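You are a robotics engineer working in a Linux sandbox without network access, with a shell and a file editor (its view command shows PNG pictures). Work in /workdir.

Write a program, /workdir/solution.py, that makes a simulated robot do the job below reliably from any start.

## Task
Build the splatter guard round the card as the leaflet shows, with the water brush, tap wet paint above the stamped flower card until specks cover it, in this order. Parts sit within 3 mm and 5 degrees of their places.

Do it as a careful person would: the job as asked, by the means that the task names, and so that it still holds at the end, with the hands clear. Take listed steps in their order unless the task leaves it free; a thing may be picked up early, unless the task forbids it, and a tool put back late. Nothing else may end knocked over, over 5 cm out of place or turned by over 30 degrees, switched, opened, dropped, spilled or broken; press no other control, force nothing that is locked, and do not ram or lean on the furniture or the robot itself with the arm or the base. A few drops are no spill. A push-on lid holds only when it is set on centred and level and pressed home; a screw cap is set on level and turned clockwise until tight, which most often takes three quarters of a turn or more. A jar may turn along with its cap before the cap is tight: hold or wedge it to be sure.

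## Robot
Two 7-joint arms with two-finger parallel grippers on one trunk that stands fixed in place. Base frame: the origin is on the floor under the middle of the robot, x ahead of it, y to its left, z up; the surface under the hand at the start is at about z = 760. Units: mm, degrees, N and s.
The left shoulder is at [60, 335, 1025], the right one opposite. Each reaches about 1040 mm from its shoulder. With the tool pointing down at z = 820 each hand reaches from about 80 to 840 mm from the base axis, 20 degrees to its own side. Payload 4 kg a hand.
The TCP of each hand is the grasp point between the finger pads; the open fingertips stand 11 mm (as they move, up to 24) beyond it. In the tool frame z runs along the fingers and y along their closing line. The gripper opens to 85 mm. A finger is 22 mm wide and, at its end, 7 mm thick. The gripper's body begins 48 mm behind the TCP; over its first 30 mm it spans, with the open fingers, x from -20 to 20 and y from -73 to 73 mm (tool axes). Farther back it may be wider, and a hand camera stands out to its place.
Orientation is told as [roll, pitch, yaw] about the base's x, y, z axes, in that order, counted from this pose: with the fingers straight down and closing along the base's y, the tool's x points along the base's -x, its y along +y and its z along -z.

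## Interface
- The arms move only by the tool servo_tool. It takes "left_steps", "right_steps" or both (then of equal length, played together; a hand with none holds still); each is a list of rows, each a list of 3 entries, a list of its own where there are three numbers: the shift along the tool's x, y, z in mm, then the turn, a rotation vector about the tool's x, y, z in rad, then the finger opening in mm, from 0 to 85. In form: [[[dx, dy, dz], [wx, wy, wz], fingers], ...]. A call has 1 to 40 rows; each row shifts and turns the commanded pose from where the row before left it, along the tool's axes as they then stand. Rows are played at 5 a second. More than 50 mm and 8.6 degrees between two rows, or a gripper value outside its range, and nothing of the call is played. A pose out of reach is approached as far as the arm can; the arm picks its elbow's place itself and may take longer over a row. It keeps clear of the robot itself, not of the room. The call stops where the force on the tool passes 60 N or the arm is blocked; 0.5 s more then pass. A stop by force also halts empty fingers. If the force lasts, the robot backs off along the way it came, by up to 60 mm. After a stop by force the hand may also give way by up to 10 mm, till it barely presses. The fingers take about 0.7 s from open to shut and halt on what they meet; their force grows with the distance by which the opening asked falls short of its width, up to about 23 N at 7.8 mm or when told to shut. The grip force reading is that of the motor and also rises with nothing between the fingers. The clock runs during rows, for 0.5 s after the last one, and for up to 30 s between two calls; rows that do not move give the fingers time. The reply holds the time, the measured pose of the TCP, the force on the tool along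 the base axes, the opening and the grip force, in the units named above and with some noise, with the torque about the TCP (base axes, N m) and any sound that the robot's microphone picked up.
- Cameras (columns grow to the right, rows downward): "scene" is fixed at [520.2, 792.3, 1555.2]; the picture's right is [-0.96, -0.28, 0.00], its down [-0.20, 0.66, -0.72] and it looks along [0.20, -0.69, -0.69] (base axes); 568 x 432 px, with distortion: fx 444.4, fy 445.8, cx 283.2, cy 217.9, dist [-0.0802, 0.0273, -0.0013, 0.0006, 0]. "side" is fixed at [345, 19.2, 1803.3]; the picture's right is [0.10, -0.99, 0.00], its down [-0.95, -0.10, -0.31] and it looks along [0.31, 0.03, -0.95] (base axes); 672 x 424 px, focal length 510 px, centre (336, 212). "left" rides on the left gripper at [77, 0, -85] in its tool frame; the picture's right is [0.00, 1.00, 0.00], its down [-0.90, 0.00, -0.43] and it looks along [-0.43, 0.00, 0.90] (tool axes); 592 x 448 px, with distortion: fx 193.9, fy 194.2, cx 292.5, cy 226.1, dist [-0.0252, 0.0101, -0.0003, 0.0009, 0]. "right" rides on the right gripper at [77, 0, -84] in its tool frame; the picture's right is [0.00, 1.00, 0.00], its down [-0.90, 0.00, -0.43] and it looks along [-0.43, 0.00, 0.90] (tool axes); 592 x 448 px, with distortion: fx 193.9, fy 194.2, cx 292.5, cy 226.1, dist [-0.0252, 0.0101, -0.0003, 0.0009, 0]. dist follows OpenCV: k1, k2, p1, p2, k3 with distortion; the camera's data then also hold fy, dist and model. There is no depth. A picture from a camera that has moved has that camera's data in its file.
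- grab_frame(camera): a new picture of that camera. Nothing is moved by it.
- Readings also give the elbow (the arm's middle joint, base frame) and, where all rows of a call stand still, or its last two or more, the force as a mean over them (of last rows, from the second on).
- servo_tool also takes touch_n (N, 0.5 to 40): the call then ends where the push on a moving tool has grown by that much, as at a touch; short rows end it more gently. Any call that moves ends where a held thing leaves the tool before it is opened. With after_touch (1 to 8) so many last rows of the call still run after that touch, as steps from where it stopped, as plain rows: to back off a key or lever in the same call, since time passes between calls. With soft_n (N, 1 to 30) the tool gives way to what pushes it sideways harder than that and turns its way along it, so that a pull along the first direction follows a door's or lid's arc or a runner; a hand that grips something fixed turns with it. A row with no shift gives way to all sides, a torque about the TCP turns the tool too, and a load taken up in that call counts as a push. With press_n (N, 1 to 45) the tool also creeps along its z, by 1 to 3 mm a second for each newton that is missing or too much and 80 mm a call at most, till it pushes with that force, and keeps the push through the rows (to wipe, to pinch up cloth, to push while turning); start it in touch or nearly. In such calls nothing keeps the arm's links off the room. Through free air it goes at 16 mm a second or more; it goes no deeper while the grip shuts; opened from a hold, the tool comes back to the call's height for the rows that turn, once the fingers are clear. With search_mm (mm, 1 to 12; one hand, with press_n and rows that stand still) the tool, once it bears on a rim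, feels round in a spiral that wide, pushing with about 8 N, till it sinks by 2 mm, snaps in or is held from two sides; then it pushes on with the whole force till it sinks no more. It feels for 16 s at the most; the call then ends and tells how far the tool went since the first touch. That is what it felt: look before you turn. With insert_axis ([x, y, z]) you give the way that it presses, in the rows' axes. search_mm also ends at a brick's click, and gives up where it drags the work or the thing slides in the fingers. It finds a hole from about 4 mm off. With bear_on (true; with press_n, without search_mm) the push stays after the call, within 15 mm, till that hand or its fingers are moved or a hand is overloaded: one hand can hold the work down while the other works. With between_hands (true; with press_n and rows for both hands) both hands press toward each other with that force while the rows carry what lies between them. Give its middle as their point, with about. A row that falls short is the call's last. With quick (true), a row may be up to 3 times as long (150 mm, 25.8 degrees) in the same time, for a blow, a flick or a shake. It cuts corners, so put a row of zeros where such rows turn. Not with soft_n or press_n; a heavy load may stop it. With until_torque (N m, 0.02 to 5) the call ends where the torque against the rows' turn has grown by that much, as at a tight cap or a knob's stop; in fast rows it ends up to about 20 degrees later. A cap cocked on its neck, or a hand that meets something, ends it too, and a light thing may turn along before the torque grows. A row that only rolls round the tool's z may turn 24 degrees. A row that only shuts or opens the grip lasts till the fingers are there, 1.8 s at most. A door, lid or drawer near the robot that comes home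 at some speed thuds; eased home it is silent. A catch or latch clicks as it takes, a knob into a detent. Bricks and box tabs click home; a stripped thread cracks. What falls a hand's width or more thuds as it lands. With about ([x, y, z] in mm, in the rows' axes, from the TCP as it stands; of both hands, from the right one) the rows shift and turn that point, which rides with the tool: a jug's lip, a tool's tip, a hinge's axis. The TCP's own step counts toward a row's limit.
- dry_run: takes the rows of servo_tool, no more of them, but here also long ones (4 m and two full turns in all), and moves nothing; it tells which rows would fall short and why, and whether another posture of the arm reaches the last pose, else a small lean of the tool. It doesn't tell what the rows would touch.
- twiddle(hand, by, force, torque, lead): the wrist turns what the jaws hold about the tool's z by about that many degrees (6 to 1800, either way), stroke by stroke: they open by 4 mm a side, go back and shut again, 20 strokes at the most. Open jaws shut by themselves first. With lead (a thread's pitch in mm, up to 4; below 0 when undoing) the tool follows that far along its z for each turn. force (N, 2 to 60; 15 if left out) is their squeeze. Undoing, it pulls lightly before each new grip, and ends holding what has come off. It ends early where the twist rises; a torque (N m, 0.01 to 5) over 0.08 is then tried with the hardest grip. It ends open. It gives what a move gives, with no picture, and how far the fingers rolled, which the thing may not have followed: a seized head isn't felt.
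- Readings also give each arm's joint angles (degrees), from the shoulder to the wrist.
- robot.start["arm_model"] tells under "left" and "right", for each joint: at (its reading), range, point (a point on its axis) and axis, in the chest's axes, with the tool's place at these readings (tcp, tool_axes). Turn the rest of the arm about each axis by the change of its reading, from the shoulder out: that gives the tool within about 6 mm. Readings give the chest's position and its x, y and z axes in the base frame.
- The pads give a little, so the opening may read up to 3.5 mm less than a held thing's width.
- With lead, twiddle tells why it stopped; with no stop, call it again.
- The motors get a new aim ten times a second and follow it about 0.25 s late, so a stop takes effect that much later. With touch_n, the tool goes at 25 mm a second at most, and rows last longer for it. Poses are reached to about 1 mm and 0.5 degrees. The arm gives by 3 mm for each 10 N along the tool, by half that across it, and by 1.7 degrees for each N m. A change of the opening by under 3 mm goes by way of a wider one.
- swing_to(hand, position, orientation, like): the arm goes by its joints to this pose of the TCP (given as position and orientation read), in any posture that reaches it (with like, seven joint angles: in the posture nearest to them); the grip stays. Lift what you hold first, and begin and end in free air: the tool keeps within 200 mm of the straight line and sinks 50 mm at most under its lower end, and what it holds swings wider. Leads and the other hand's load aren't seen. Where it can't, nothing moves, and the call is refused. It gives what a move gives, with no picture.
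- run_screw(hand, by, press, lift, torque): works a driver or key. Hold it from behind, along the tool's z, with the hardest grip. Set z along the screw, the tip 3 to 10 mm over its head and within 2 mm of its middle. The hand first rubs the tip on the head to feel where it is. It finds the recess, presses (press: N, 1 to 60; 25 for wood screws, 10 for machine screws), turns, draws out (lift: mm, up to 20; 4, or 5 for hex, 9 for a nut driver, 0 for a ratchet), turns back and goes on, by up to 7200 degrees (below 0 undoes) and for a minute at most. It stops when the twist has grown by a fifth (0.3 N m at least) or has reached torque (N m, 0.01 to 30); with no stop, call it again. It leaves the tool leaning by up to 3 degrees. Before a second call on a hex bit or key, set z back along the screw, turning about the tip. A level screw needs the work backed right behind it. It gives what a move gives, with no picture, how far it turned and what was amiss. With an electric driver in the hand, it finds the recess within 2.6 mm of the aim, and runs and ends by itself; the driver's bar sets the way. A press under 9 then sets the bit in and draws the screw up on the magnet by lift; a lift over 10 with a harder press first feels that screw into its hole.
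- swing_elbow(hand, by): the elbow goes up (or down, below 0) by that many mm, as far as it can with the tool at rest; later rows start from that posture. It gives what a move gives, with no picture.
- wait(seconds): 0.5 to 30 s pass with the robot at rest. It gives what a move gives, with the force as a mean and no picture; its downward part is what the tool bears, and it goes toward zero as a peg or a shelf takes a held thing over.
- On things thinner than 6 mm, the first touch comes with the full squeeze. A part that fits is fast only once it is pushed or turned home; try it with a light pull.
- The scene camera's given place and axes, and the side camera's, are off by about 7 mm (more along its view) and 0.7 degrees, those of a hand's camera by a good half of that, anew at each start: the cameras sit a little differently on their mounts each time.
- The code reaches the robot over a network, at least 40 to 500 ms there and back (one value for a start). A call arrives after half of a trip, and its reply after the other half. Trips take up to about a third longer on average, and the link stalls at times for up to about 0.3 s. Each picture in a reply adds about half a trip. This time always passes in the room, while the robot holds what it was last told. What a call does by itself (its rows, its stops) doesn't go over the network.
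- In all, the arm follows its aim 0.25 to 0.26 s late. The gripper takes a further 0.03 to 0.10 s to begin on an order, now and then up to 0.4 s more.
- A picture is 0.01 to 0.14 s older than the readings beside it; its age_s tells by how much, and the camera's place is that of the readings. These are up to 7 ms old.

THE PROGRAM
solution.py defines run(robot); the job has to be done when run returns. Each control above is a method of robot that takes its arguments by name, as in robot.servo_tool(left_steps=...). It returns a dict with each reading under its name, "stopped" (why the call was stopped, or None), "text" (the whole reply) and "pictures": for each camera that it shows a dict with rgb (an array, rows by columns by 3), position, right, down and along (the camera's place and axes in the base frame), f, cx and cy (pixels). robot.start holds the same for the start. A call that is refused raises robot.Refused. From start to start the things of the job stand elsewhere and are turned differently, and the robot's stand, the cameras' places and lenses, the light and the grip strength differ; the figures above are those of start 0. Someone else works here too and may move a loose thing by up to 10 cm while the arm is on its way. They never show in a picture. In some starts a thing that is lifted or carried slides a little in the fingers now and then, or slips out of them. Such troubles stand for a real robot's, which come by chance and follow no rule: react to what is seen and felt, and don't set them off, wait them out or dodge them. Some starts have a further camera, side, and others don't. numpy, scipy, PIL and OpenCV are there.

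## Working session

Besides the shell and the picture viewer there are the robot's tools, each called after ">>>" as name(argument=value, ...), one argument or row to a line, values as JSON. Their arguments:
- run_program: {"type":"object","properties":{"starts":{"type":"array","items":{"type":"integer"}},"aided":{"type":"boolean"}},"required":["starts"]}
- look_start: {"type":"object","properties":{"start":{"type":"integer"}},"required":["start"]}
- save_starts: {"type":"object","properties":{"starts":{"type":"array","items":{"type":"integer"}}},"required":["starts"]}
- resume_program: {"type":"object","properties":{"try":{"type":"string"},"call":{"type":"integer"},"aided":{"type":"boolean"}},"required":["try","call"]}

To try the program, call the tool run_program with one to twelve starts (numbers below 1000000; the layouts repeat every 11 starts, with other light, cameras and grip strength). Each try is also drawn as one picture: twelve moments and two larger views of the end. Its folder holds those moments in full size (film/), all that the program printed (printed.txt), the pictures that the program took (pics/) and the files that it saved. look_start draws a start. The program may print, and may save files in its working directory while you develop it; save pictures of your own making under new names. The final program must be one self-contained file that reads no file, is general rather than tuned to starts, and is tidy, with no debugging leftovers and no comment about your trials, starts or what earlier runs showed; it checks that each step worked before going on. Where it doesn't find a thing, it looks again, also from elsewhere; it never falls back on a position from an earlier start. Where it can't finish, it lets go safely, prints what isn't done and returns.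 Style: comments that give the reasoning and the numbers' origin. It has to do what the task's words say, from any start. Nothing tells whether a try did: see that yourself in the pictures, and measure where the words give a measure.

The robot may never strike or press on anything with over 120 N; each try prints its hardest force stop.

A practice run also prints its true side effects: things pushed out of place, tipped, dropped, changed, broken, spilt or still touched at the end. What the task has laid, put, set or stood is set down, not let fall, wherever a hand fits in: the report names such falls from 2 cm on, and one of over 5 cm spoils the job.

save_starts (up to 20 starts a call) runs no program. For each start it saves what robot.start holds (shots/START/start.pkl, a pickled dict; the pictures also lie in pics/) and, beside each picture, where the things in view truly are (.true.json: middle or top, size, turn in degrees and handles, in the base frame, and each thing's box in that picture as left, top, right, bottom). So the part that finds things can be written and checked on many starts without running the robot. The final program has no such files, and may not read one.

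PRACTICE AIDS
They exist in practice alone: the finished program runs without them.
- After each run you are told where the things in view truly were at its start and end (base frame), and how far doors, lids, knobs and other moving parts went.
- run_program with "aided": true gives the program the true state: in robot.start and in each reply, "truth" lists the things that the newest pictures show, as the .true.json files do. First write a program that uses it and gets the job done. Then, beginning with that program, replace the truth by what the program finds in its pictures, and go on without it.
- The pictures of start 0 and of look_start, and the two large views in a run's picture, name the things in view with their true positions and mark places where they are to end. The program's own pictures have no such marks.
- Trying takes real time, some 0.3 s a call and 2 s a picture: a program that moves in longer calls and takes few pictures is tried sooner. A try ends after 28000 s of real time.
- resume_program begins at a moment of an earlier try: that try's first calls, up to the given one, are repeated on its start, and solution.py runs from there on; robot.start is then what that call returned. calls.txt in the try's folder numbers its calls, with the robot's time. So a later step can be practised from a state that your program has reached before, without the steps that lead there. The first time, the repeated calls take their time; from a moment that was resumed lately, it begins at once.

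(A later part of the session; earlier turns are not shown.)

>>> run_program(
  starts=[295,296,297,298,299,300,301,302,303,304,305,306],
)

```text
start 295: the program ran to its end; ended at 941 s after 485 calls; force stops 0; side effects: none; picture: runs/101_start295/film.png
truly, at the start (base frame, mm): grooved post middle [622.0, -355.0, 801.0], turned -130.0 degrees; long guard panel middle [586.0, -103.0, 805.0], turned 0.0 degrees; grooved post middle [558.0, -364.0, 801.0], turned -77.0 degrees; long guard panel middle [586.0, -141.0, 805.0], turned 0.0 degrees; short guard panel middle [582.0, -179.0, 798.0], turned 0.0 degrees; wooden guard brace middle [583.0, -268.0, 774.0], turned 0.0 degrees; wooden tapping rod middle [583.0, -303.0, 786.0], turned -90.0 degrees; water brush middle [610.0, 16.0, 770.0], turned 90.0 degrees; stamped flower card middle [643.0, 178.0, 763.0], its own corners [[535.0, 222.0, 763.0], [536.0, 133.0, 763.0], [752.0, 135.0, 763.0], [751.0, 223.0, 763.0]], 100% lying open; water brush head middle [540.0, 16.0, 770.0], turned 90.0 degrees; small project board middle [582.0, -203.0, 773.0], turned -90.0 degrees; cutting mat middle [701.0, 250.0, 761.0], turned -90.0 degrees; sponge middle [745.0, -425.0, 776.0]; green guard rail middle [776.0, 179.0, 770.0], turned -90.0 degrees
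truly, at the end (base frame, mm): grooved post middle [776.0, 259.0, 808.0], turned 1.0 degrees; long guard panel middle [666.0, 259.0, 799.0], turned 0.0 degrees; grooved post middle [776.0, 99.0, 808.0], turned 0.0 degrees; long guard panel middle [665.0, 99.0, 799.0], turned 0.0 degrees; short guard panel middle [776.0, 179.0, 806.0], turned 90.0 degrees; wooden guard brace middle [776.0, 178.0, 842.0], turned 90.0 degrees; wooden tapping rod middle [596.0, 179.0, 823.0], turned 180.0 degrees; water brush middle [609.0, 14.0, 770.0], turned 90.0 degrees; stamped flower card middle [643.0, 178.0, 763.0], its own corners [[535.0, 222.0, 763.0], [536.0, 133.0, 763.0], [752.0, 135.0, 763.0], [751.0, 224.0, 763.0]], 100% lying open; water brush head middle [539.0, 14.0, 770.0], turned 90.0 degrees; cutting mat middle [701.0, 250.0, 761.0], turned -90.0 degrees; rinse jar middle [800.0, -150.0, 801.0], turned -90.0 degrees; brush cover middle [856.0, -6.0, 771.0], turned 20.0 degrees; green guard rail middle [776.0, 179.0, 770.0], turned -90.0 degrees; small project board middle [582.0, -203.0, 773.0], turned -90.0 degrees; porcelain palette middle [620.0, 435.0, 771.0], turned -55.0 degrees
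truly, parts that move: water brush tuft turns from 0 (shut) to 65 (open) degrees: 0 at the start, 0 to 0.4 on the way, 0.2 at the end; black lamp head turns from 0 (shut) to 35 (open) degrees: -0 at the start, -0 to -0 on the way, -0 at the end; heat tool switch slides from 0 (shut) to 8 (open) mm: 0 at the start, 0 to 0 on the way, 0 at the end
Done: finding the things.
Done: building the guard.
Done: spattering the card.
Done: the last check of the guard.

start 296: the program ran to its end; ended at 1006 s after 507 calls; force stops 0; side effects: none; picture: runs/101_start296/film.png
truly, at the start (base frame, mm): grooved post middle [500.0, -215.0, 799.0], turned -10.0 degrees; long guard panel middle [591.0, -35.0, 805.0], turned 0.0 degrees; grooved post middle [657.0, -153.0, 812.0], turned -90.0 degrees; long guard panel middle [591.0, -73.0, 805.0], turned 0.0 degrees; short guard panel middle [587.0, -111.0, 798.0], turned 0.0 degrees; wooden guard brace middle [583.0, -355.0, 765.0], turned -42.0 degrees; wooden tapping rod middle [587.0, -235.0, 786.0], turned -89.0 degrees; water brush middle [610.0, 66.0, 770.0], turned 90.0 degrees; stamped flower card middle [643.0, 229.0, 763.0], its own corners [[535.0, 272.0, 763.0], [536.0, 183.0, 763.0], [752.0, 185.0, 763.0], [751.0, 274.0, 763.0]], 100% lying open; water brush head middle [540.0, 66.0, 770.0], turned 90.0 degrees; cutting mat middle [701.0, 300.0, 761.0], turned -90.0 degrees; green guard rail middle [776.0, 229.0, 770.0], turned -90.0 degrees; small project board middle [587.0, -135.0, 773.0], turned -90.0 degrees; splatter guard leaflet middle [884.0, 310.0, 902.0], turned -90.0 degrees; porcelain palette middle [620.0, 485.0, 771.0], turned -55.0 degrees; brush cover middle [856.0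, 44.0, 771.0], turned 20.0 degrees
truly, at the end (base frame, mm): grooved post middle [776.0, 149.0, 808.0], turned 90.0 degrees; long guard panel middle [666.0, 309.0, 799.0], turned 0.0 degrees; grooved post middle [776.0, 309.0, 808.0], turned 0.0 degrees; long guard panel middle [666.0, 148.0, 799.0], turned 0.0 degrees; short guard panel middle [776.0, 229.0, 806.0], turned 90.0 degrees; wooden guard brace middle [776.0, 229.0, 842.0], turned 90.0 degrees; wooden tapping rod middle [596.0, 229.0, 823.0], turned -180.0 degrees; water brush middle [610.0, 64.0, 770.0], turned 90.0 degrees; stamped flower card middle [643.0, 229.0, 763.0], its own corners [[535.0, 272.0, 763.0], [536.0, 183.0, 763.0], [752.0, 185.0, 763.0], [751.0, 274.0, 763.0]], 100% lying open; water brush head middle [540.0, 64.0, 770.0], turned 90.0 degrees; water brush tuft middle [508.0, 64.0, 770.0], turned to 0.1 degrees (shut 0.0, open 65.0); cutting mat middle [701.0, 300.0, 761.0], turned -90.0 degrees; rinse jar middle [800.0, -100.0, 801.0], turned -90.0 degrees; brush cover middle [856.0, 44.0, 771.0], turned 20.0 degrees; small project board middle [587.0, -135.0, 773.0], turned -90.0 degrees; green guard rail middle [776.0, 229.0, 770.0], turned -90.0 degrees
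truly, parts that move: water brush tuft turns from 0 (shut) to 65 (open) degrees: 0 at the start, -0.1 to 0.3 on the way, 0.1 at the end; spare water brush tuft turns from 0 (shut) to 65 (open) degrees: 0 at the start, 0 to 0 on the way, 0 at the end; heat tool switch slides from 0 (shut) to 8 (open) mm: 0 at the start, 0 to 0 on the way, 0 at the end; white lamp head turns from 0 (shut) to 35 (open) degrees: -0 at the start, -0 to -0 on the way, -0 at the end
Done: finding the things.
Mishap: the rod does not sit right.
Done: building the guard.
Done: spattering the card.
Done: the last check of the guard.

start 297: the program ran to its end; ended at 928 s after 463 calls; force stops 0; side effects: none; picture: runs/101_start297/film.png
truly, at the start (base frame, mm): grooved post middle [617.0, -103.0, 812.0], turned -90.0 degrees; long guard panel middle [691.0, 15.0, 805.0], turned 0.0 degrees; grooved post middle [618.0, -248.0, 801.0], turned -38.0 degrees; long guard panel middle [691.0, -23.0, 805.0], turned 0.0 degrees; short guard panel middle [687.0, -61.0, 798.0], turned 0.0 degrees; wooden guard brace middle [687.0, -150.0, 774.0], turned 0.0 degrees; wooden tapping rod middle [687.0, -186.0, 786.0], turned -90.0 degrees; water brush middle [710.0, 116.0, 770.0], turned 90.0 degrees; stamped flower card middle [743.0, 278.0, 763.0], its own corners [[635.0, 322.0, 763.0], [636.0, 233.0, 763.0], [852.0, 235.0, 763.0], [851.0, 323.0, 763.0]], 100% lying open; water brush head middle [640.0, 116.0, 770.0], turned 90.0 degrees; small project board middle [687.0, -85.0, 773.0], turned -90.0 degrees
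truly, at the end (base frame, mm): grooved post middle [876.0, 359.0, 808.0], turned 0.0 degrees; long guard panel middle [764.0, 359.0, 799.0], turned 0.0 degrees; grooved post middle [875.0, 199.0, 808.0], turned -1.0 degrees; long guard panel middle [764.0, 200.0, 799.0], turned 0.0 degrees; short guard panel middle [876.0, 279.0, 806.0], turned 90.0 degrees; wooden guard brace middle [875.0, 279.0, 842.0], turned 90.0 degrees; wooden tapping rod middle [695.0, 280.0, 823.0], turned -180.0 degrees; water brush middle [709.0, 113.0, 770.0], turned 90.0 degrees; stamped flower card middle [743.0, 278.0, 763.0], its own corners [[635.0, 322.0, 763.0], [636.0, 233.0, 763.0], [852.0, 235.0, 763.0], [851.0, 324.0, 763.0]], 100% lying open; water brush head middle [640.0, 114.0, 770.0], turned 90.0 degrees; cutting mat middle [801.0, 350.0, 761.0], turned -90.0 degrees; rinse jar middle [900.0, -50.0, 801.0], turned -90.0 degrees; brush cover middle [956.0, 94.0, 771.0], turned 20.0 degrees; small project board middle [687.0, -85.0, 773.0], turned -90.0 degrees; green guard rail middle [876.0, 279.0, 770.0], turned -90.0 degrees; porcelain palette middle [720.0, 535.0, 771.0], turned -55.0 degrees
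truly, parts that move: water brush tuft turns from 0 (shut) to 65 (open) degrees: 0 at the start, 0 to 0.2 on the way, -0 at the end; heat tool switch slides from 0 (shut) to 8 (open) mm: 0 at the start, 0 to 0 on the way, 0 at the end; black lamp head turns from 0 (shut) to 35 (open) degrees: -0 at the start, -0 to -0 on the way, -0 at the end
Done: finding the things.
Done: building the guard.
Done: spattering the card.
Done: the last check of the guard.

start 298: the program ran to its end; ended at 1071 s after 478 calls; force stops 0; side effects: none; picture: runs/101_start298/film.png
truly, at the start (base frame, mm): grooved post middle [741.0, -101.0, 774.0], turned -85.0 degrees; long guard panel middle [596.0, 8.0, 805.0], turned 0.0 degrees; grooved post middle [607.0, -244.0, 801.0], turned 145.0 degrees; long guard panel middle [595.0, -30.0, 805.0], turned 0.0 degrees; short guard panel middle [591.0, -68.0, 798.0], turned 0.0 degrees; wooden guard brace middle [591.0, -158.0, 774.0], turned 0.0 degrees; wooden tapping rod middle [591.0, -193.0, 786.0], turned -90.0 degrees; water brush middle [610.0, 116.0, 770.0], turned 90.0 degrees; stamped flower card middle [643.0, 278.0, 763.0], its own corners [[535.0, 322.0, 763.0], [536.0, 233.0, 763.0], [752.0, 235.0, 763.0], [751.0, 323.0, 763.0]], 100% lying open; water brush head middle [540.0, 116.0, 770.0], turned 90.0 degrees; cutting mat middle [701.0, 350.0, 761.0], turned -90.0 degrees; small project board middle [591.0, -92.0, 773.0], turned -90.0 degrees; green guard rail middle [776.0, 279.0, 770.0], turned -90.0 degrees; porcelain palette middle [620.0, 535.0, 771.0], turned -55.0 degrees; splatter guard leaflet middle [884.0, 360.0, 902.0], turned -90.0 degrees; brush cover middle [856.0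, 94.0, 771.0], turned 20.0 degrees
truly, at the end (base frame, mm): grooved post middle [776.0, 359.0, 808.0], turned -89.0 degrees; long guard panel middle [666.0, 358.0, 799.0], turned 0.0 degrees; grooved post middle [776.0, 199.0, 808.0], turned -180.0 degrees; long guard panel middle [666.0, 199.0, 799.0], turned 0.0 degrees; short guard panel middle [776.0, 279.0, 806.0], turned 90.0 degrees; wooden guard brace middle [776.0, 279.0, 842.0], turned 90.0 degrees; wooden tapping rod middle [597.0, 279.0, 823.0], turned -180.0 degrees; water brush middle [610.0, 113.0, 770.0], turned -90.0 degrees; stamped flower card middle [643.0, 278.0, 763.0], its own corners [[535.0, 322.0, 763.0], [536.0, 233.0, 763.0], [752.0, 235.0, 763.0], [751.0, 324.0, 763.0]], 100% lying open; water brush head middle [540.0, 113.0, 770.0], turned -90.0 degrees; water brush tuft middle [509.0, 113.0, 770.0], turned to 0.2 degrees (shut 0.0, open 65.0); cutting mat middle [701.0, 350.0, 761.0], turned -90.0 degrees; rinse jar middle [800.0, -50.0, 801.0], turned -90.0 degrees; brush cover middle [856.0, 94.0, 771.0], turned 20.0 degrees; small project board middle [591.0, -93.0, 773.0], turned -90.0 degrees; green guard rail middle [776.0, 279.0, 770.0], turned -90.0 degrees
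truly, parts that move: water brush tuft turns from 0 (shut) to 65 (open) degrees: 0 at the start, 0 to 0.2 on the way, 0.2 at the end; spare water brush tuft turns from 0 (shut) to 65 (open) degrees: 0 at the start, 0 to 0 on the way, 0 at the end
Done: finding the things.
Done: building the guard.
Mishap: the brush left the right hand.
Done: spattering the card.
Done: the last check of the guard.

start 299: the program ran to its end; ended at 1063 s after 483 calls; force stops 0; side effects: none; picture: runs/101_start299/film.png
truly, at the start (base frame, mm): grooved post middle [470.0, -250.0, 778.0], turned 117.0 degrees; long guard panel middle [625.0, -93.0, 805.0], turned -1.0 degrees; grooved post middle [603.0, -244.0, 783.0], turned -79.0 degrees; long guard panel middle [625.0, -131.0, 805.0], turned -1.0 degrees; short guard panel middle [620.0, -169.0, 798.0], turned -1.0 degrees; wooden guard brace middle [618.0, -405.0, 765.0], turned 169.0 degrees; wooden tapping rod middle [619.0, -293.0, 786.0], turned -91.0 degrees; water brush middle [660.0, 16.0, 770.0], turned 90.0 degrees; stamped flower card middle [693.0, 178.0, 763.0], its own corners [[585.0, 222.0, 763.0], [586.0, 133.0, 763.0], [802.0, 135.0, 763.0], [801.0, 223.0, 763.0]], 100% lying open; water brush head middle [590.0, 16.0, 770.0], turned 90.0 degrees; small project board middle [620.0, -193.0, 773.0], turned -91.0 degrees; cutting mat middle [751.0, 250.0, 761.0], turned -90.0 degrees
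truly, at the end (base frame, mm): grooved post middle [826.0, 259.0, 808.0], turned -179.0 degrees; long guard panel middle [715.0, 258.0, 799.0], turned 0.0 degrees; grooved post middle [826.0, 99.0, 808.0], turned 1.0 degrees; long guard panel middle [715.0, 98.0, 799.0], turned 0.0 degrees; short guard panel middle [826.0, 178.0, 806.0], turned 90.0 degrees; wooden guard brace middle [826.0, 178.0, 842.0], turned -90.0 degrees; wooden tapping rod middle [646.0, 178.0, 823.0], turned -180.0 degrees; water brush middle [661.0, 15.0, 770.0], turned 90.0 degrees; stamped flower card middle [693.0, 178.0, 763.0], its own corners [[585.0, 222.0, 763.0], [586.0, 133.0, 763.0], [802.0, 135.0, 763.0], [801.0, 224.0, 763.0]], 100% lying open; water brush head middle [591.0, 15.0, 770.0], turned 90.0 degrees; water brush tuft middle [559.0, 15.0, 770.0], turned to 0.2 degrees (shut 0.0, open 65.0); cutting mat middle [751.0, 250.0, 761.0], turned -90.0 degrees; rinse jar middle [850.0, -150.0, 801.0], turned -90.0 degrees; brush cover middle [906.0, -6.0, 771.0], turned 20.0 degrees; green guard rail middle [826.0, 179.0, 770.0], turned -90.0 degrees; small project board middle [620.0, -193.0, 773.0], turned -91.0 degrees
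truly, parts that move: water brush tuft turns from 0 (shut) to 65 (open) degrees: 0 at the start, -0.1 to 0.2 on the way, 0.2 at the end; heat tool switch slides from 0 (shut) to 8 (open) mm: 0 at the start, 0 to 0 on the way, 0 at the end
Done: finding the things.
Mishap: the post left the left hand.
Done: building the guard.
Done: spattering the card.
Done: the last check of the guard.

start 300: the program ran to its end; ended at 888 s after 468 calls; force stops 0; side effects: none; picture: runs/101_start300/film.png
truly, at the start (base frame, mm): grooved post middle [653.0, -344.0, 801.0], turned 88.0 degrees; long guard panel middle [591.0, -85.0, 805.0], turned 0.0 degrees; grooved post middle [608.0, -352.0, 801.0], turned -80.0 degrees; long guard panel middle [591.0, -123.0, 805.0], turned 0.0 degrees; short guard panel middle [587.0, -161.0, 798.0], turned 0.0 degrees; wooden guard brace middle [587.0, -250.0, 774.0], turned 0.0 degrees; wooden tapping rod middle [587.0, -286.0, 786.0], turned -90.0 degrees; water brush middle [610.0, 16.0, 770.0], turned 90.0 degrees; stamped flower card middle [643.0, 178.0, 763.0], its own corners [[535.0, 222.0, 763.0], [536.0, 133.0, 763.0], [752.0, 135.0, 763.0], [751.0, 223.0, 763.0]], 100% lying open; small project board middle [587.0, -185.0, 773.0], turned -90.0 degrees; water brush head middle [540.0, 16.0, 770.0], turned 90.0 degrees; sponge middle [745.0, -425.0, 776.0]; paper towel middle [775.0, -280.0, 760.0], its own corners [[721.0, -219.0, 760.0], [710.0, -329.0, 760.0], [829.0, -341.0, 760.0], [840.0, -232.0, 760.0]], 100% lying open; rinse jar middle [800.0, -150.0, 801.0], turned -90.0 degrees
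truly, at the end (base frame, mm): grooved post middle [776.0, 259.0, 808.0], turned -89.0 degrees; long guard panel middle [665.0, 259.0, 799.0], turned 0.0 degrees; grooved post middle [776.0, 99.0, 808.0], turned 0.0 degrees; long guard panel middle [665.0, 98.0, 799.0], turned 0.0 degrees; short guard panel middle [776.0, 179.0, 806.0], turned 90.0 degrees; wooden guard brace middle [776.0, 178.0, 842.0], turned 90.0 degrees; wooden tapping rod middle [596.0, 178.0, 823.0], turned 180.0 degrees; water brush middle [610.0, 16.0, 770.0], turned 90.0 degrees; stamped flower card middle [643.0, 178.0, 763.0], its own corners [[535.0, 222.0, 763.0], [536.0, 133.0, 763.0], [752.0, 135.0, 763.0], [751.0, 224.0, 763.0]], 100% lying open; water brush head middle [540.0, 16.0, 770.0], turned 90.0 degrees; water brush tuft middle [509.0, 16.0, 769.0], turned to 0.3 degrees (shut 0.0, open 65.0); cutting mat middle [701.0, 250.0, 761.0], turned -90.0 degrees; rinse jar middle [800.0, -150.0, 801.0], turned -90.0 degrees; brush cover middle [856.0, -6.0, 771.0], turned 20.0 degrees; small project board middle [587.0, -186.0, 773.0], turned -90.0 degrees; green guard rail middle [776.0, 179.0, 770.0], turned -90.0 degrees
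truly, parts that move: water brush tuft turns from 0 (shut) to 65 (open) degrees: 0 at the start, 0 to 0.3 on the way, 0.3 at the end; spare water brush tuft turns from 0 (shut) to 65 (open) degrees: 0 at the start, 0 to 0 on the way, 0 at the end; black lamp head turns from 0 (shut) to 35 (open) degrees: -0 at the start, -0 to -0 on the way, -0 at the end; heat tool switch slides from 0 (shut) to 8 (open) mm: 0 at the start, 0 to 0 on the way, 0 at the end; white lamp head turns from 0 (shut) to 35 (open) degrees: -0 at the start, -0 to -0 on the way, -0 at the end
Done: finding the things.
Done: building the guard.
Mishap: the brush left the right hand.
Done: spattering the card.
Done: the last check of the guard.

start 301: the program ran to its end; ended at 888 s after 462 calls; force stops 0; side effects: none; picture: runs/101_start301/film.png
truly, at the start (base frame, mm): grooved post middle [552.0, -289.0, 801.0], turned -176.0 degrees; long guard panel middle [627.0, -41.0, 805.0], turned 0.0 degrees; grooved post middle [628.0, -324.0, 801.0], turned 136.0 degrees; long guard panel middle [627.0, -79.0, 805.0], turned 0.0 degrees; short guard panel middle [623.0, -117.0, 798.0], turned 0.0 degrees; wooden guard brace middle [622.0, -206.0, 774.0], turned 0.0 degrees; wooden tapping rod middle [622.0, -241.0, 786.0], turned -90.0 degrees; water brush middle [660.0, 66.0, 770.0], turned 90.0 degrees; stamped flower card middle [693.0, 228.0, 763.0], its own corners [[585.0, 272.0, 763.0], [586.0, 183.0, 763.0], [802.0, 185.0, 763.0], [801.0, 273.0, 763.0]], 100% lying open; small project board middle [623.0, -141.0, 773.0], turned -90.0 degrees; water brush head middle [590.0, 66.0, 770.0], turned 90.0 degrees; sponge middle [795.0, -375.0, 776.0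]; paper towel middle [825.0, -230.0, 760.0], its own corners [[771.0, -169.0, 760.0], [760.0, -279.0, 760.0], [879.0, -291.0, 760.0], [890.0, -182.0, 760.0]], 100% lying open
truly, at the end (base frame, mm): grooved post middle [826.0, 309.0, 808.0], turned -90.0 degrees; long guard panel middle [714.0, 309.0, 799.0], turned 0.0 degrees; grooved post middle [827.0, 149.0, 808.0], turned -179.0 degrees; long guard panel middle [716.0, 148.0, 799.0], turned 1.0 degrees; short guard panel middle [826.0, 228.0, 806.0], turned 90.0 degrees; wooden guard brace middle [827.0, 228.0, 842.0], turned 90.0 degrees; wooden tapping rod middle [646.0, 228.0, 823.0], turned -180.0 degrees; water brush middle [661.0, 65.0, 770.0], turned 90.0 degrees; stamped flower card middle [693.0, 228.0, 763.0], its own corners [[585.0, 272.0, 763.0], [586.0, 183.0, 763.0], [802.0, 185.0, 763.0], [801.0, 274.0, 763.0]], 100% lying open; water brush head middle [591.0, 65.0, 770.0], turned 90.0 degrees; water brush tuft middle [559.0, 65.0, 770.0], turned to -0.0 degrees (shut 0.0, open 65.0); cutting mat middle [751.0, 300.0, 761.0], turned -90.0 degrees; rinse jar middle [850.0, -100.0, 801.0], turned -90.0 degrees; brush cover middle [906.0, 44.0, 771.0], turned 20.0 degrees; green guard rail middle [827.0, 229.0, 770.0], turned -90.0 degrees; small project board middle [623.0, -141.0, 773.0], turned -90.0 degrees
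truly, parts that move: water brush tuft turns from 0 (shut) to 65 (open) degrees: 0 at the start, 0 to 0.3 on the way, -0 at the end
Done: finding the things.
Done: building the guard.
Done: spattering the card.
Done: the last check of the guard.

start 302: the program ran to its end; ended at 1010 s after 521 calls; force stops 0; side effects: none; picture: runs/101_start302/film.png
truly, at the start (base frame, mm): grooved post middle [562.0, -167.0, 810.0], turned 177.0 degrees; long guard panel middle [591.0, -35.0, 805.0], turned 0.0 degrees; grooved post middle [663.0, -213.0, 796.0], turned -179.0 degrees; long guard panel middle [591.0, -73.0, 805.0], turned 0.0 degrees; short guard panel middle [587.0, -111.0, 798.0], turned 0.0 degrees; wooden guard brace middle [551.0, -308.0, 765.0], turned 176.0 degrees; wooden tapping rod middle [587.0, -235.0, 786.0], turned -90.0 degrees; water brush middle [610.0, 66.0, 770.0], turned 90.0 degrees; stamped flower card middle [643.0, 228.0, 763.0], its own corners [[535.0, 272.0, 763.0], [536.0, 183.0, 763.0], [752.0, 185.0, 763.0], [751.0, 273.0, 763.0]], 100% lying open; water brush head middle [540.0, 66.0, 770.0], turned 90.0 degrees; small project board middle [587.0, -135.0, 773.0], turned -90.0 degrees; sponge middle [745.0, -375.0, 776.0]; cutting mat middle [701.0, 300.0, 761.0], turned -90.0 degrees; green guard rail middle [776.0, 229.0, 770.0], turned -90.0 degrees
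truly, at the end (base frame, mm): grooved post middle [776.0, 309.0, 808.0], turned -90.0 degrees; long guard panel middle [666.0, 308.0, 799.0], turned 0.0 degrees; grooved post middle [776.0, 148.0, 808.0], turned 1.0 degrees; long guard panel middle [665.0, 148.0, 799.0], turned 0.0 degrees; short guard panel middle [776.0, 228.0, 806.0], turned 90.0 degrees; wooden guard brace middle [776.0, 229.0, 842.0], turned -90.0 degrees; wooden tapping rod middle [597.0, 227.0, 823.0], turned 180.0 degrees; water brush middle [610.0, 68.0, 770.0], turned -90.0 degrees; stamped flower card middle [643.0, 228.0, 763.0], its own corners [[535.0, 272.0, 763.0], [536.0, 183.0, 763.0], [752.0, 185.0, 763.0], [751.0, 273.0, 763.0]], 100% lying open; water brush head middle [540.0, 69.0, 770.0], turned -90.0 degrees; cutting mat middle [701.0, 300.0, 761.0], turned -90.0 degrees; rinse jar middle [800.0, -100.0, 801.0], turned -90.0 degrees; brush cover middle [856.0, 44.0, 771.0], turned 20.0 degrees; small project board middle [587.0, -135.0, 773.0], turned -90.0 degrees; green guard rail middle [776.0, 229.0, 770.0], turned -90.0 degrees; porcelain palette middle [620.0, 485.0, 771.0], turned -55.0 degrees
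truly, parts that move: water brush tuft turns from 0 (shut) to 65 (open) degrees: 0 at the start, 0 to 0.3 on the way, 0.2 at the end
Done: finding the things.
Mishap: the short panel left the right hand.
Done: building the guard.
Done: spattering the card.
Done: the last check of the guard.

start 303: the program ran to its end; ended at 966 s after 515 calls; force stops 0; side effects: none; picture: runs/101_start303/film.png
truly, at the start (base frame, mm): grooved post middle [547.0, -291.0, 801.0], turned -94.0 degrees; long guard panel middle [588.0, -38.0, 805.0], turned -1.0 degrees; grooved post middle [567.0, -150.0, 810.0], turned -134.0 degrees; long guard panel middle [587.0, -76.0, 805.0], turned -1.0 degrees; short guard panel middle [582.0, -114.0, 798.0], turned -1.0 degrees; wooden guard brace middle [580.0, -203.0, 774.0], turned -1.0 degrees; wooden tapping rod middle [580.0, -239.0, 786.0], turned -91.0 degrees; water brush middle [610.0, 66.0, 770.0], turned 90.0 degrees; stamped flower card middle [643.0, 228.0, 763.0], its own corners [[535.0, 272.0, 763.0], [536.0, 183.0, 763.0], [752.0, 185.0, 763.0], [751.0, 273.0, 763.0]], 100% lying open; small project board middle [582.0, -138.0, 773.0], turned -91.0 degrees; water brush head middle [540.0, 66.0, 770.0], turned 90.0 degrees; sponge middle [745.0, -375.0, 776.0]; paper towel middle [775.0, -230.0, 760.0], its own corners [[721.0, -169.0, 760.0], [710.0, -279.0, 760.0], [829.0, -291.0, 760.0], [840.0, -182.0, 760.0]], 100% lying open; rinse jar middle [800.0, -100.0, 801.0], turned -90.0 degrees
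truly, at the end (base frame, mm): grooved post middle [776.0, 149.0, 808.0], turned 1.0 degrees; long guard panel middle [665.0, 309.0, 799.0], turned 0.0 degrees; grooved post middle [776.0, 309.0, 808.0], turned -90.0 degrees; long guard panel middle [666.0, 148.0, 799.0], turned 0.0 degrees; short guard panel middle [776.0, 229.0, 806.0], turned 90.0 degrees; wooden guard brace middle [776.0, 229.0, 842.0], turned 90.0 degrees; wooden tapping rod middle [597.0, 228.0, 823.0], turned -180.0 degrees; water brush middle [609.0, 64.0, 770.0], turned 90.0 degrees; stamped flower card middle [643.0, 228.0, 763.0], its own corners [[535.0, 272.0, 763.0], [536.0, 183.0, 763.0], [752.0, 185.0, 763.0], [751.0, 274.0, 763.0]], 100% lying open; water brush head middle [539.0, 64.0, 770.0], turned 90.0 degrees; cutting mat middle [701.0, 300.0, 761.0], turned -90.0 degrees; rinse jar middle [800.0, -100.0, 801.0], turned -90.0 degrees; brush cover middle [856.0, 44.0, 771.0], turned 20.0 degrees; small project board middle [582.0, -138.0, 773.0], turned -91.0 degrees; green guard rail middle [776.0, 229.0, 770.0], turned -90.0 degrees; porcelain palette middle [620.0, 485.0, 771.0], turned -55.0 degrees
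truly, parts that move: water brush tuft turns from 0 (shut) to 65 (open) degrees: 0 at the start, -0.3 to 0.3 on the way, 0.2 at the end; white lamp head turns from 0 (shut) to 35 (open) degrees: -0 at the start, -0 to -0 on the way, -0 at the end
Done: finding the things.
Done: building the guard.
Mishap: the brush left the right hand.
Done: spattering the card.
Done: the last check of the guard.

start 304: the program ran to its end; ended at 1090 s after 566 calls; force stops 0; side effects: none; picture: runs/101_start304/film.png
truly, at the start (base frame, mm): grooved post middle [561.0, -348.0, 801.0], turned -150.0 degrees; long guard panel middle [641.0, -85.0, 805.0], turned 0.0 degrees; grooved post middle [708.0, -336.0, 801.0], turned -3.0 degrees; long guard panel middle [641.0, -123.0, 805.0], turned 0.0 degrees; short guard panel middle [637.0, -161.0, 798.0], turned 0.0 degrees; wooden guard brace middle [637.0, -250.0, 774.0], turned 0.0 degrees; wooden tapping rod middle [637.0, -286.0, 786.0], turned -90.0 degrees; water brush middle [660.0, 16.0, 770.0], turned 90.0 degrees; stamped flower card middle [693.0, 178.0, 763.0], its own corners [[585.0, 222.0, 763.0], [586.0, 133.0, 763.0], [802.0, 135.0, 763.0], [801.0, 223.0, 763.0]], 100% lying open; water brush head middle [590.0, 16.0, 770.0], turned 90.0 degrees; small project board middle [637.0, -185.0, 773.0], turned -90.0 degrees; sponge middle [795.0, -425.0, 776.0]
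truly, at the end (base frame, mm): grooved post middle [826.0, 99.0, 808.0], turned -90.0 degrees; long guard panel middle [716.0, 259.0, 799.0], turned 0.0 degrees; grooved post middle [826.0, 259.0, 808.0], turned -180.0 degrees; long guard panel middle [716.0, 99.0, 799.0], turned 0.0 degrees; short guard panel middle [826.0, 179.0, 806.0], turned 90.0 degrees; wooden guard brace middle [826.0, 179.0, 842.0], turned 90.0 degrees; wooden tapping rod middle [646.0, 179.0, 823.0], turned -180.0 degrees; water brush middle [659.0, 14.0, 770.0], turned 90.0 degrees; stamped flower card middle [693.0, 178.0, 763.0], its own corners [[585.0, 222.0, 763.0], [586.0, 133.0, 763.0], [802.0, 135.0, 763.0], [801.0, 224.0, 763.0]], 100% lying open; water brush head middle [589.0, 15.0, 770.0], turned 90.0 degrees; water brush tuft middle [557.0, 15.0, 770.0], turned to -0.1 degrees (shut 0.0, open 65.0); cutting mat middle [751.0, 250.0, 761.0], turned -90.0 degrees; rinse jar middle [850.0, -150.0, 801.0], turned -90.0 degrees; brush cover middle [906.0, -6.0, 771.0], turned 20.0 degrees; small project board middle [637.0, -186.0, 773.0], turned -90.0 degrees; green guard rail middle [827.0, 179.0, 770.0], turned -90.0 degrees
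truly, parts that move: water brush tuft turns from 0 (shut) to 65 (open) degrees: 0 at the start, -0.2 to 1 on the way, -0.1 at the end; spare water brush tuft turns from 0 (shut) to 65 (open) degrees: 0 at the start, 0 to 0 on the way, 0 at the end; heat tool switch slides from 0 (shut) to 8 (open) mm: 0 at the start, 0 to 0 on the way, 0 at the end; white lamp head turns from 0 (shut) to 35 (open) degrees: -0 at the start, -0 to -0 on the way, -0 at the end
Done: finding the things.
Mishap: the post sticks.
Done: building the guard.
Mishap: the brush left the left hand.
Mishap: the palette is not where it was.
Done: spattering the card.
Done: the last check of the guard.

start 305: the program ran to its end; ended at 909 s after 459 calls; force stops 0; side effects: none; picture: runs/101_start305/film.png
truly, at the start (base frame, mm): grooved post middle [520.0, -170.0, 795.0], turned 9.0 degrees; long guard panel middle [590.0, 1.0, 805.0], turned -2.0 degrees; grooved post middle [669.0, -153.0, 810.0], turned 10.0 degrees; long guard panel middle [589.0, -37.0, 805.0], turned -2.0 degrees; short guard panel middle [583.0, -75.0, 798.0], turned -2.0 degrees; wooden guard brace middle [536.0, -299.0, 765.0], turned -6.0 degrees; wooden tapping rod middle [579.0, -199.0, 786.0], turned -92.0 degrees; water brush middle [610.0, 116.0, 770.0], turned 90.0 degrees; stamped flower card middle [643.0, 278.0, 763.0], its own corners [[535.0, 322.0, 763.0], [536.0, 233.0, 763.0], [752.0, 235.0, 763.0], [751.0, 323.0, 763.0]], 100% lying open; water brush head middle [540.0, 116.0, 770.0], turned 90.0 degrees; small project board middle [582.0, -99.0, 773.0], turned -92.0 degrees; cutting mat middle [701.0, 350.0, 761.0], turned -90.0 degrees; green guard rail middle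 [776.0, 279.0, 770.0], turned -90.0 degrees; rinse jar middle [800.0, -50.0, 801.0], turned -90.0 degrees; brush cover middle [856.0, 94.0, 771.0], turned 20.0 degrees; black lamp head middle [905.0, 42.0, 1188.0], turned to -0.0 degrees (shut 0.0, open 35.0)
truly, at the end (base frame, mm): grooved post middle [776.0, 198.0, 808.0], turned -90.0 degrees; long guard panel middle [665.0, 358.0, 799.0], turned 0.0 degrees; grooved post middle [776.0, 359.0, 808.0], turned 1.0 degrees; long guard panel middle [665.0, 198.0, 799.0], turned 0.0 degrees; short guard panel middle [776.0, 278.0, 806.0], turned 90.0 degrees; wooden guard brace middle [776.0, 279.0, 842.0], turned 90.0 degrees; wooden tapping rod middle [596.0, 278.0, 823.0], turned 0.0 degrees; water brush middle [610.0, 114.0, 770.0], turned 90.0 degrees; stamped flower card middle [643.0, 278.0, 763.0], its own corners [[534.0, 321.0, 763.0], [535.0, 232.0, 763.0], [751.0, 235.0, 763.0], [750.0, 323.0, 763.0]], 100% lying open; water brush head middle [541.0, 114.0, 770.0], turned 90.0 degrees; water brush tuft middle [509.0, 114.0, 770.0], turned to 0.2 degrees (shut 0.0, open 65.0); cutting mat middle [701.0, 350.0, 761.0], turned -90.0 degrees; rinse jar middle [800.0, -50.0, 801.0], turned -90.0 degrees; brush cover middle [856.0, 94.0, 771.0], turned 20.0 degrees; green guard rail middle [776.0, 279.0, 770.0], turned -90.0 degrees; small project board middle [582.0, -98.0, 773.0], turned -92.0 degrees
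truly, parts that move: black lamp head turns from 0 (shut) to 35 (open) degrees: -0 at the start, -0 to -0 on the way, -0 at the end; water brush tuft turns from 0 (shut) to 65 (open) degrees: 0 at the start, -0.1 to 0.3 on the way, 0.2 at the end; heat tool switch slides from 0 (shut) to 8 (open) mm: 0 at the start, 0 to 0 on the way, 0 at the end
Done: finding the things.
Done: building the guard.
Done: spattering the card.
Done: the last check of the guard.

start 306: the program ran to its end; ended at 809 s after 422 calls; force stops 0; side effects: none; picture: runs/101_start306/film.png
truly, at the start (base frame, mm): grooved post middle [622.0, -355.0, 801.0], turned -130.0 degrees; long guard panel middle [586.0, -103.0, 805.0], turned 0.0 degrees; grooved post middle [558.0, -364.0, 801.0], turned -77.0 degrees; long guard panel middle [586.0, -141.0, 805.0], turned 0.0 degrees; short guard panel middle [582.0, -179.0, 798.0], turned 0.0 degrees; wooden guard brace middle [583.0, -268.0, 774.0], turned 0.0 degrees; wooden tapping rod middle [583.0, -303.0, 786.0], turned -90.0 degrees; water brush middle [610.0, 16.0, 770.0], turned 90.0 degrees; stamped flower card middle [643.0, 178.0, 763.0], its own corners [[535.0, 222.0, 763.0], [536.0, 133.0, 763.0], [752.0, 135.0, 763.0], [751.0, 223.0, 763.0]], 100% lying open; small project board middle [582.0, -203.0, 773.0], turned -90.0 degrees; water brush head middle [540.0, 16.0, 770.0], turned 90.0 degrees; sponge middle [745.0, -425.0, 776.0]; paper towel middle [775.0, -280.0, 760.0], its own corners [[721.0, -219.0, 760.0], [710.0, -329.0, 760.0], [829.0, -341.0, 760.0], [840.0, -232.0, 760.0]], 100% lying open; rinse jar middle [800.0, -150.0, 801.0], turned -90.0 degrees
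truly, at the end (base frame, mm): grooved post middle [775.0, 259.0, 808.0], turned -1.0 degrees; long guard panel middle [664.0, 260.0, 799.0], turned -1.0 degrees; grooved post middle [773.0, 99.0, 808.0], turned 0.0 degrees; long guard panel middle [663.0, 101.0, 799.0], turned -1.0 degrees; short guard panel middle [774.0, 179.0, 806.0], turned 89.0 degrees; wooden guard brace middle [774.0, 179.0, 842.0], turned 89.0 degrees; wooden tapping rod middle [594.0, 180.0, 823.0], turned -1.0 degrees; water brush middle [609.0, 14.0, 770.0], turned 90.0 degrees; stamped flower card middle [643.0, 178.0, 763.0], its own corners [[535.0, 222.0, 763.0], [536.0, 133.0, 763.0], [752.0, 135.0, 763.0], [751.0, 223.0, 763.0]], 100% lying open; water brush head middle [539.0, 13.0, 770.0], turned 90.0 degrees; cutting mat middle [701.0, 250.0, 761.0], turned -90.0 degrees; rinse jar middle [800.0, -150.0, 801.0], turned -90.0 degrees; brush cover middle [856.0, -6.0, 771.0], turned 20.0 degrees; green guard rail middle [774.0, 179.0, 770.0], turned -91.0 degrees; small project board middle [582.0, -203.0, 773.0], turned -90.0 degrees; porcelain palette middle [620.0, 435.0, 771.0], turned -55.0 degrees
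truly, parts that move: water brush tuft turns from 0 (shut) to 65 (open) degrees: 0 at the start, 0 to 0.3 on the way, 0.2 at the end; black lamp head turns from 0 (shut) to 35 (open) degrees: -0 at the start, -0 to -0 on the way, -0 at the end; white lamp head turns from 0 (shut) to 35 (open) degrees: -0 at the start, -0 to -0 on the way, -0 at the end
Done: finding the things.
Done: building the guard.
Done: spattering the card.
Done: the last check of the guard.
```

```bash
cd /workdir && python3 dev/final_cards.py 101
```

```text
(no output)
```

View /workdir/view/a.png

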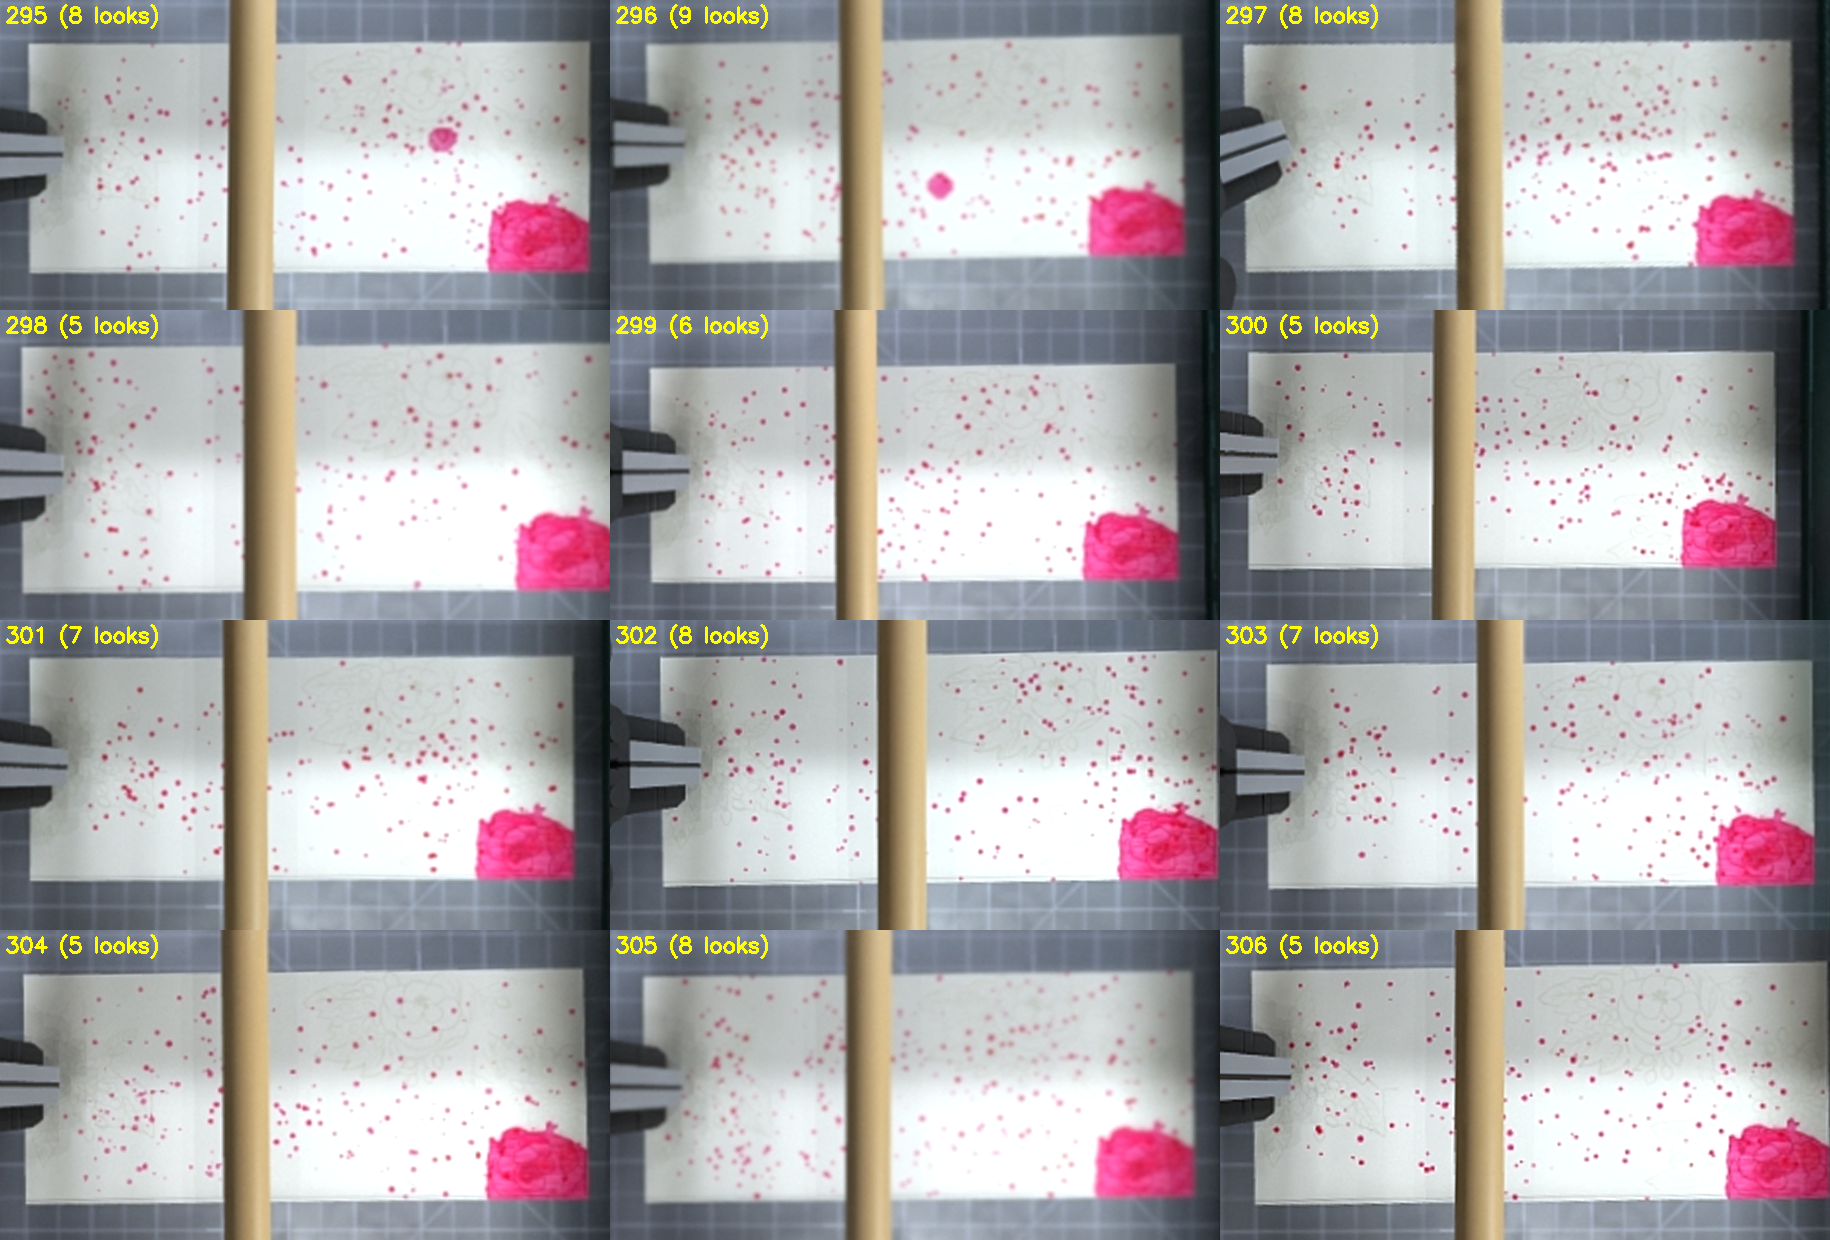

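View /workdir/runs/101_start306/film.png

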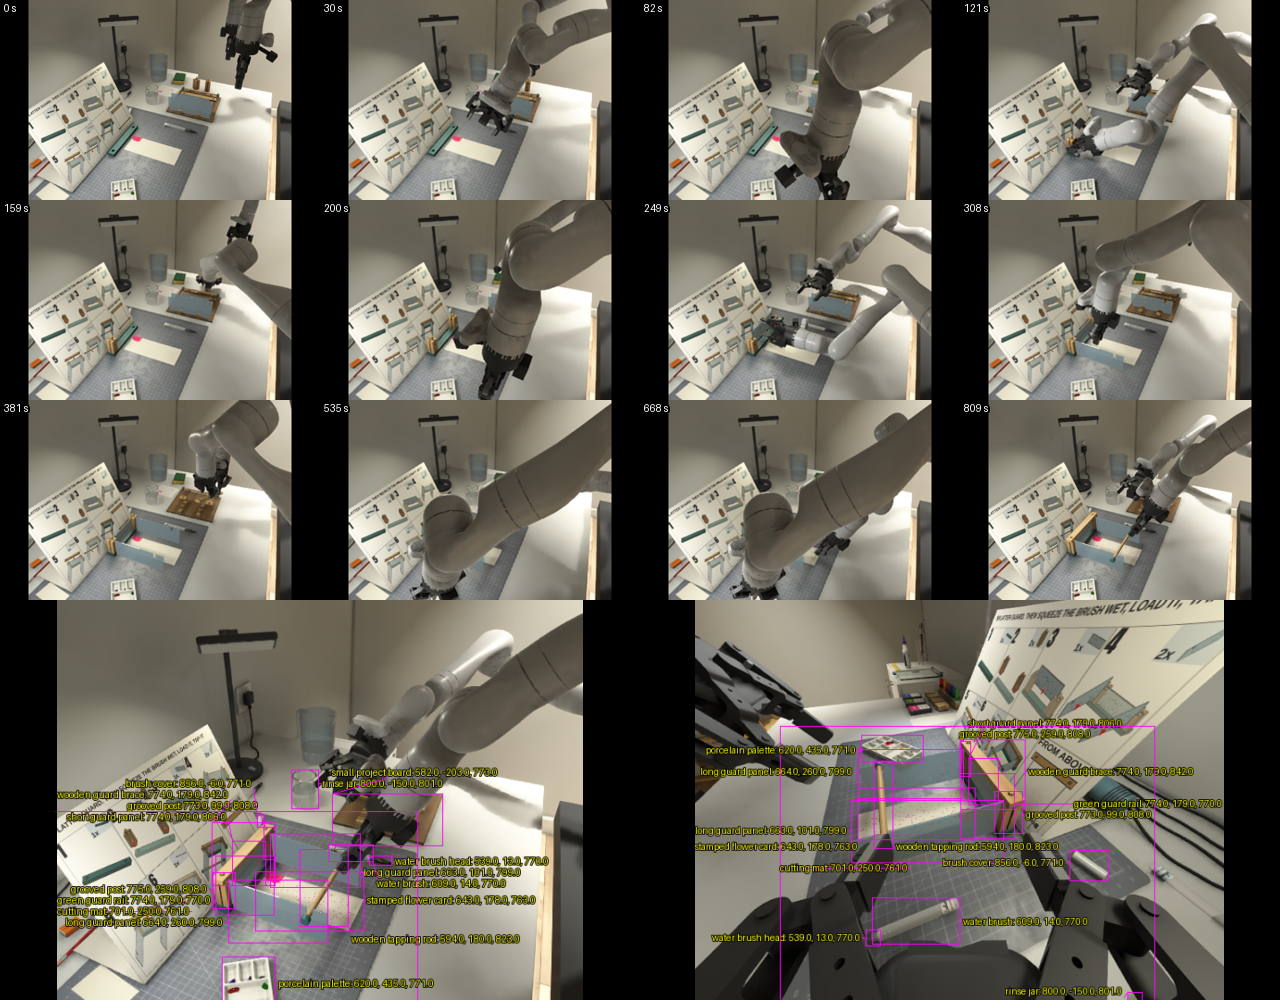

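```bash
cd /workdir && cat dev/t_rail.py; cat dev/tl.py; for s in 298 300 303; do echo $s; tail -75 runs/101_start$s/calls.txt | awk '{printf "%s:%s%s ",$1,$2,substr($4,1,2)}'; echo; done
```

```text
exec(open('/workdir/dev/common.py').read())
import json
RAILS={0:(876,279),1:(776,279),8:(776,279),2:(826,179),7:(826,179),3:(776,179),9:(776,179),4:(826,229),5:(776,229),6:(776,229),10:(776,229)}
ims=[]
for d in sorted(glob.glob('/workdir/shots/*'),key=lambda s:int(s.split('/')[-1])):
    n=int(d.split('/')[-1])
    r=pickle.load(open(d+'/start.pkl','rb')); ps=[]
    for h in OTHER:
        e=Eye(); p=Picture(r['pictures'][h],e,85,[(readpose(r,h),finger_boxes(85))],readpose(r,h)@CAMERA); e.balance([p]); ps.append(p)
    t0=time.time(); R=Relief(ps,(500,-350),(1050,650),4); c=R.candidates(RAIL,shift(z=777),range(-45,46,3),3)
    c2=R.candidates(CARD,shift(z=763.4),range(-45,46,3),2)
    f=[fit(RAIL,T,ps,(6,20,2,.2,.2,3),(16,10,5,3,2)) for s,T in c]
    print(n,np.round(r['left_position']),np.round(r['right_position']),[(round(s,2),(T[:2,3]-RAILS[n%11]).round().tolist(),round(heading(T[:3,0]))) for T,s in f],'card',[(round(s,2),(T[:2,3]-RAILS[n%11]+[133,1]).round().tolist(),round(heading(T[:3,0]))) for s,T in c2],round(time.time()-t0,1))
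    if n<11: ims.append(cv2.resize(ps[0].rgb.astype(np.uint8)[::-1,::-1,::-1],None,fx=.6,fy=.6,interpolation=cv2.INTER_AREA))
show(ims,4)
import sys,glob,json
d='/workdir/runs/'+sys.argv[1]; a,b=map(float,sys.argv[2:4])
pics=[f for f in sorted(glob.glob(d+'/pics/*.png')) if '/000_' not in f]; k=0; t0=0; out=[]
for l in open(d+'/calls.txt'):
    n,t,_,c=l.split(); t=float(t)
    if c=='grab_frame': s='['+pics[k].split('/')[-1][:5]+']'; k+=1
    else: s=f'{n}:{t-t0:.1f}'+('' if c=='servo_tool' else c)
    if a<t<b: out.append(s)
    t0=t
print(*out)
298
404:897.1se 405:899.0se 406:900.4se 407:902.5se 408:904.9se 409:907.8se 410:911.5se 411:911.8gr 412:912.7gr 413:918.8se 414:923.4se 415:926.8se 416:928.7se 417:930.2se 418:930.6gr 419:933.3se 420:934.8se 421:936.6se 422:938.5se 423:940.0se 424:940.3gr 425:942.0se 426:943.3se 427:945.3se 428:947.2se 429:949.0se 430:950.6se 431:952.6se 432:955.1se 433:959.0se 434:961.5se 435:963.0se 436:964.5se 437:965.9se 438:967.6se 439:969.5se 440:971.1se 441:971.6gr 442:973.5se 443:975.0se 444:976.5se 445:978.0se 446:979.5se 447:980.8se 448:982.5se 449:984.0se 450:985.9se 451:988.6se 452:991.5se 453:995.1se 454:995.5gr 455:1000.7se 456:1022.1sw 457:1026.5se 458:1030.8se 459:1031.2gr 460:1031.7gr 461:1033.9se 462:1036.8se 463:1038.3se 464:1039.8se 465:1041.1se 466:1043.2se 467:1044.7se 468:1046.6se 469:1051.0se 470:1051.4gr 471:1053.8se 472:1057.0se 473:1059.9se 474:1060.2gr 475:1065.4se 476:1069.7se 477:1070.1gr 478:1070.7gr 
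300
394:746.9se 395:748.5se 396:750.1se 397:750.2gr 398:751.4se 399:752.3se 400:754.4se 401:755.7se 402:757.5se 403:759.5se 404:762.1se 405:765.5se 406:765.5gr 407:770.3se 408:772.9se 409:774.2se 410:775.4se 411:776.5se 412:777.9se 413:779.6se 414:780.8se 415:780.8gr 416:782.0se 417:784.0se 418:784.7se 419:786.5se 420:787.7se 421:789.5se 422:791.6se 423:794.2se 424:794.2gr 425:799.8se 426:802.6se 427:805.2se 428:806.8se 429:807.9se 430:808.0gr 431:811.6se 432:814.0se 433:815.1se 434:816.5se 435:818.0se 436:819.2se 437:819.2gr 438:820.4se 439:821.4se 440:823.6se 441:824.8se 442:826.5se 443:828.9se 444:831.5se 445:834.8se 446:834.9gr 447:839.2se 448:849.4sw 449:853.4se 450:857.2se 451:857.3gr 452:857.4gr 453:859.0se 454:861.5se 455:862.5se 456:864.0se 457:865.2se 458:866.7se 459:871.3se 460:871.4gr 461:873.3se 462:876.0se 463:878.6se 464:878.6gr 465:883.3se 466:887.8se 467:887.8gr 468:887.9gr 
303
441:825.6se 442:825.7gr 443:826.9se 444:828.1se 445:829.0se 446:830.4se 447:832.0se 448:833.5se 449:834.7se 450:836.5se 451:838.6se 452:842.2se 453:844.4se 454:845.6se 455:846.9se 456:848.5se 457:849.6se 458:849.7gr 459:850.9se 460:851.9se 461:853.5se 462:855.0se 463:856.2se 464:857.9se 465:860.1se 466:862.7se 467:866.1se 468:866.2gr 469:866.6gr 470:872.2se 471:877.9se 472:880.5se 473:882.1se 474:883.2se 475:883.3gr 476:886.9se 477:889.3se 478:890.5se 479:891.9se 480:894.2se 481:895.4se 482:895.5gr 483:896.7se 484:897.8se 485:898.8se 486:900.4se 487:901.9se 488:903.9se 489:905.6se 490:907.7se 491:910.3se 492:913.5se 493:913.6gr 494:918.3se 495:927.7sw 496:931.8se 497:935.8se 498:935.9gr 499:936.0gr 500:937.6se 501:940.1se 502:941.1se 503:942.7se 504:943.8se 505:945.4se 506:949.5se 507:949.6gr 508:951.5se 509:954.2se 510:956.8se 511:956.8gr 512:961.3se 513:965.5se 514:965.5gr 515:965.6gr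 
```

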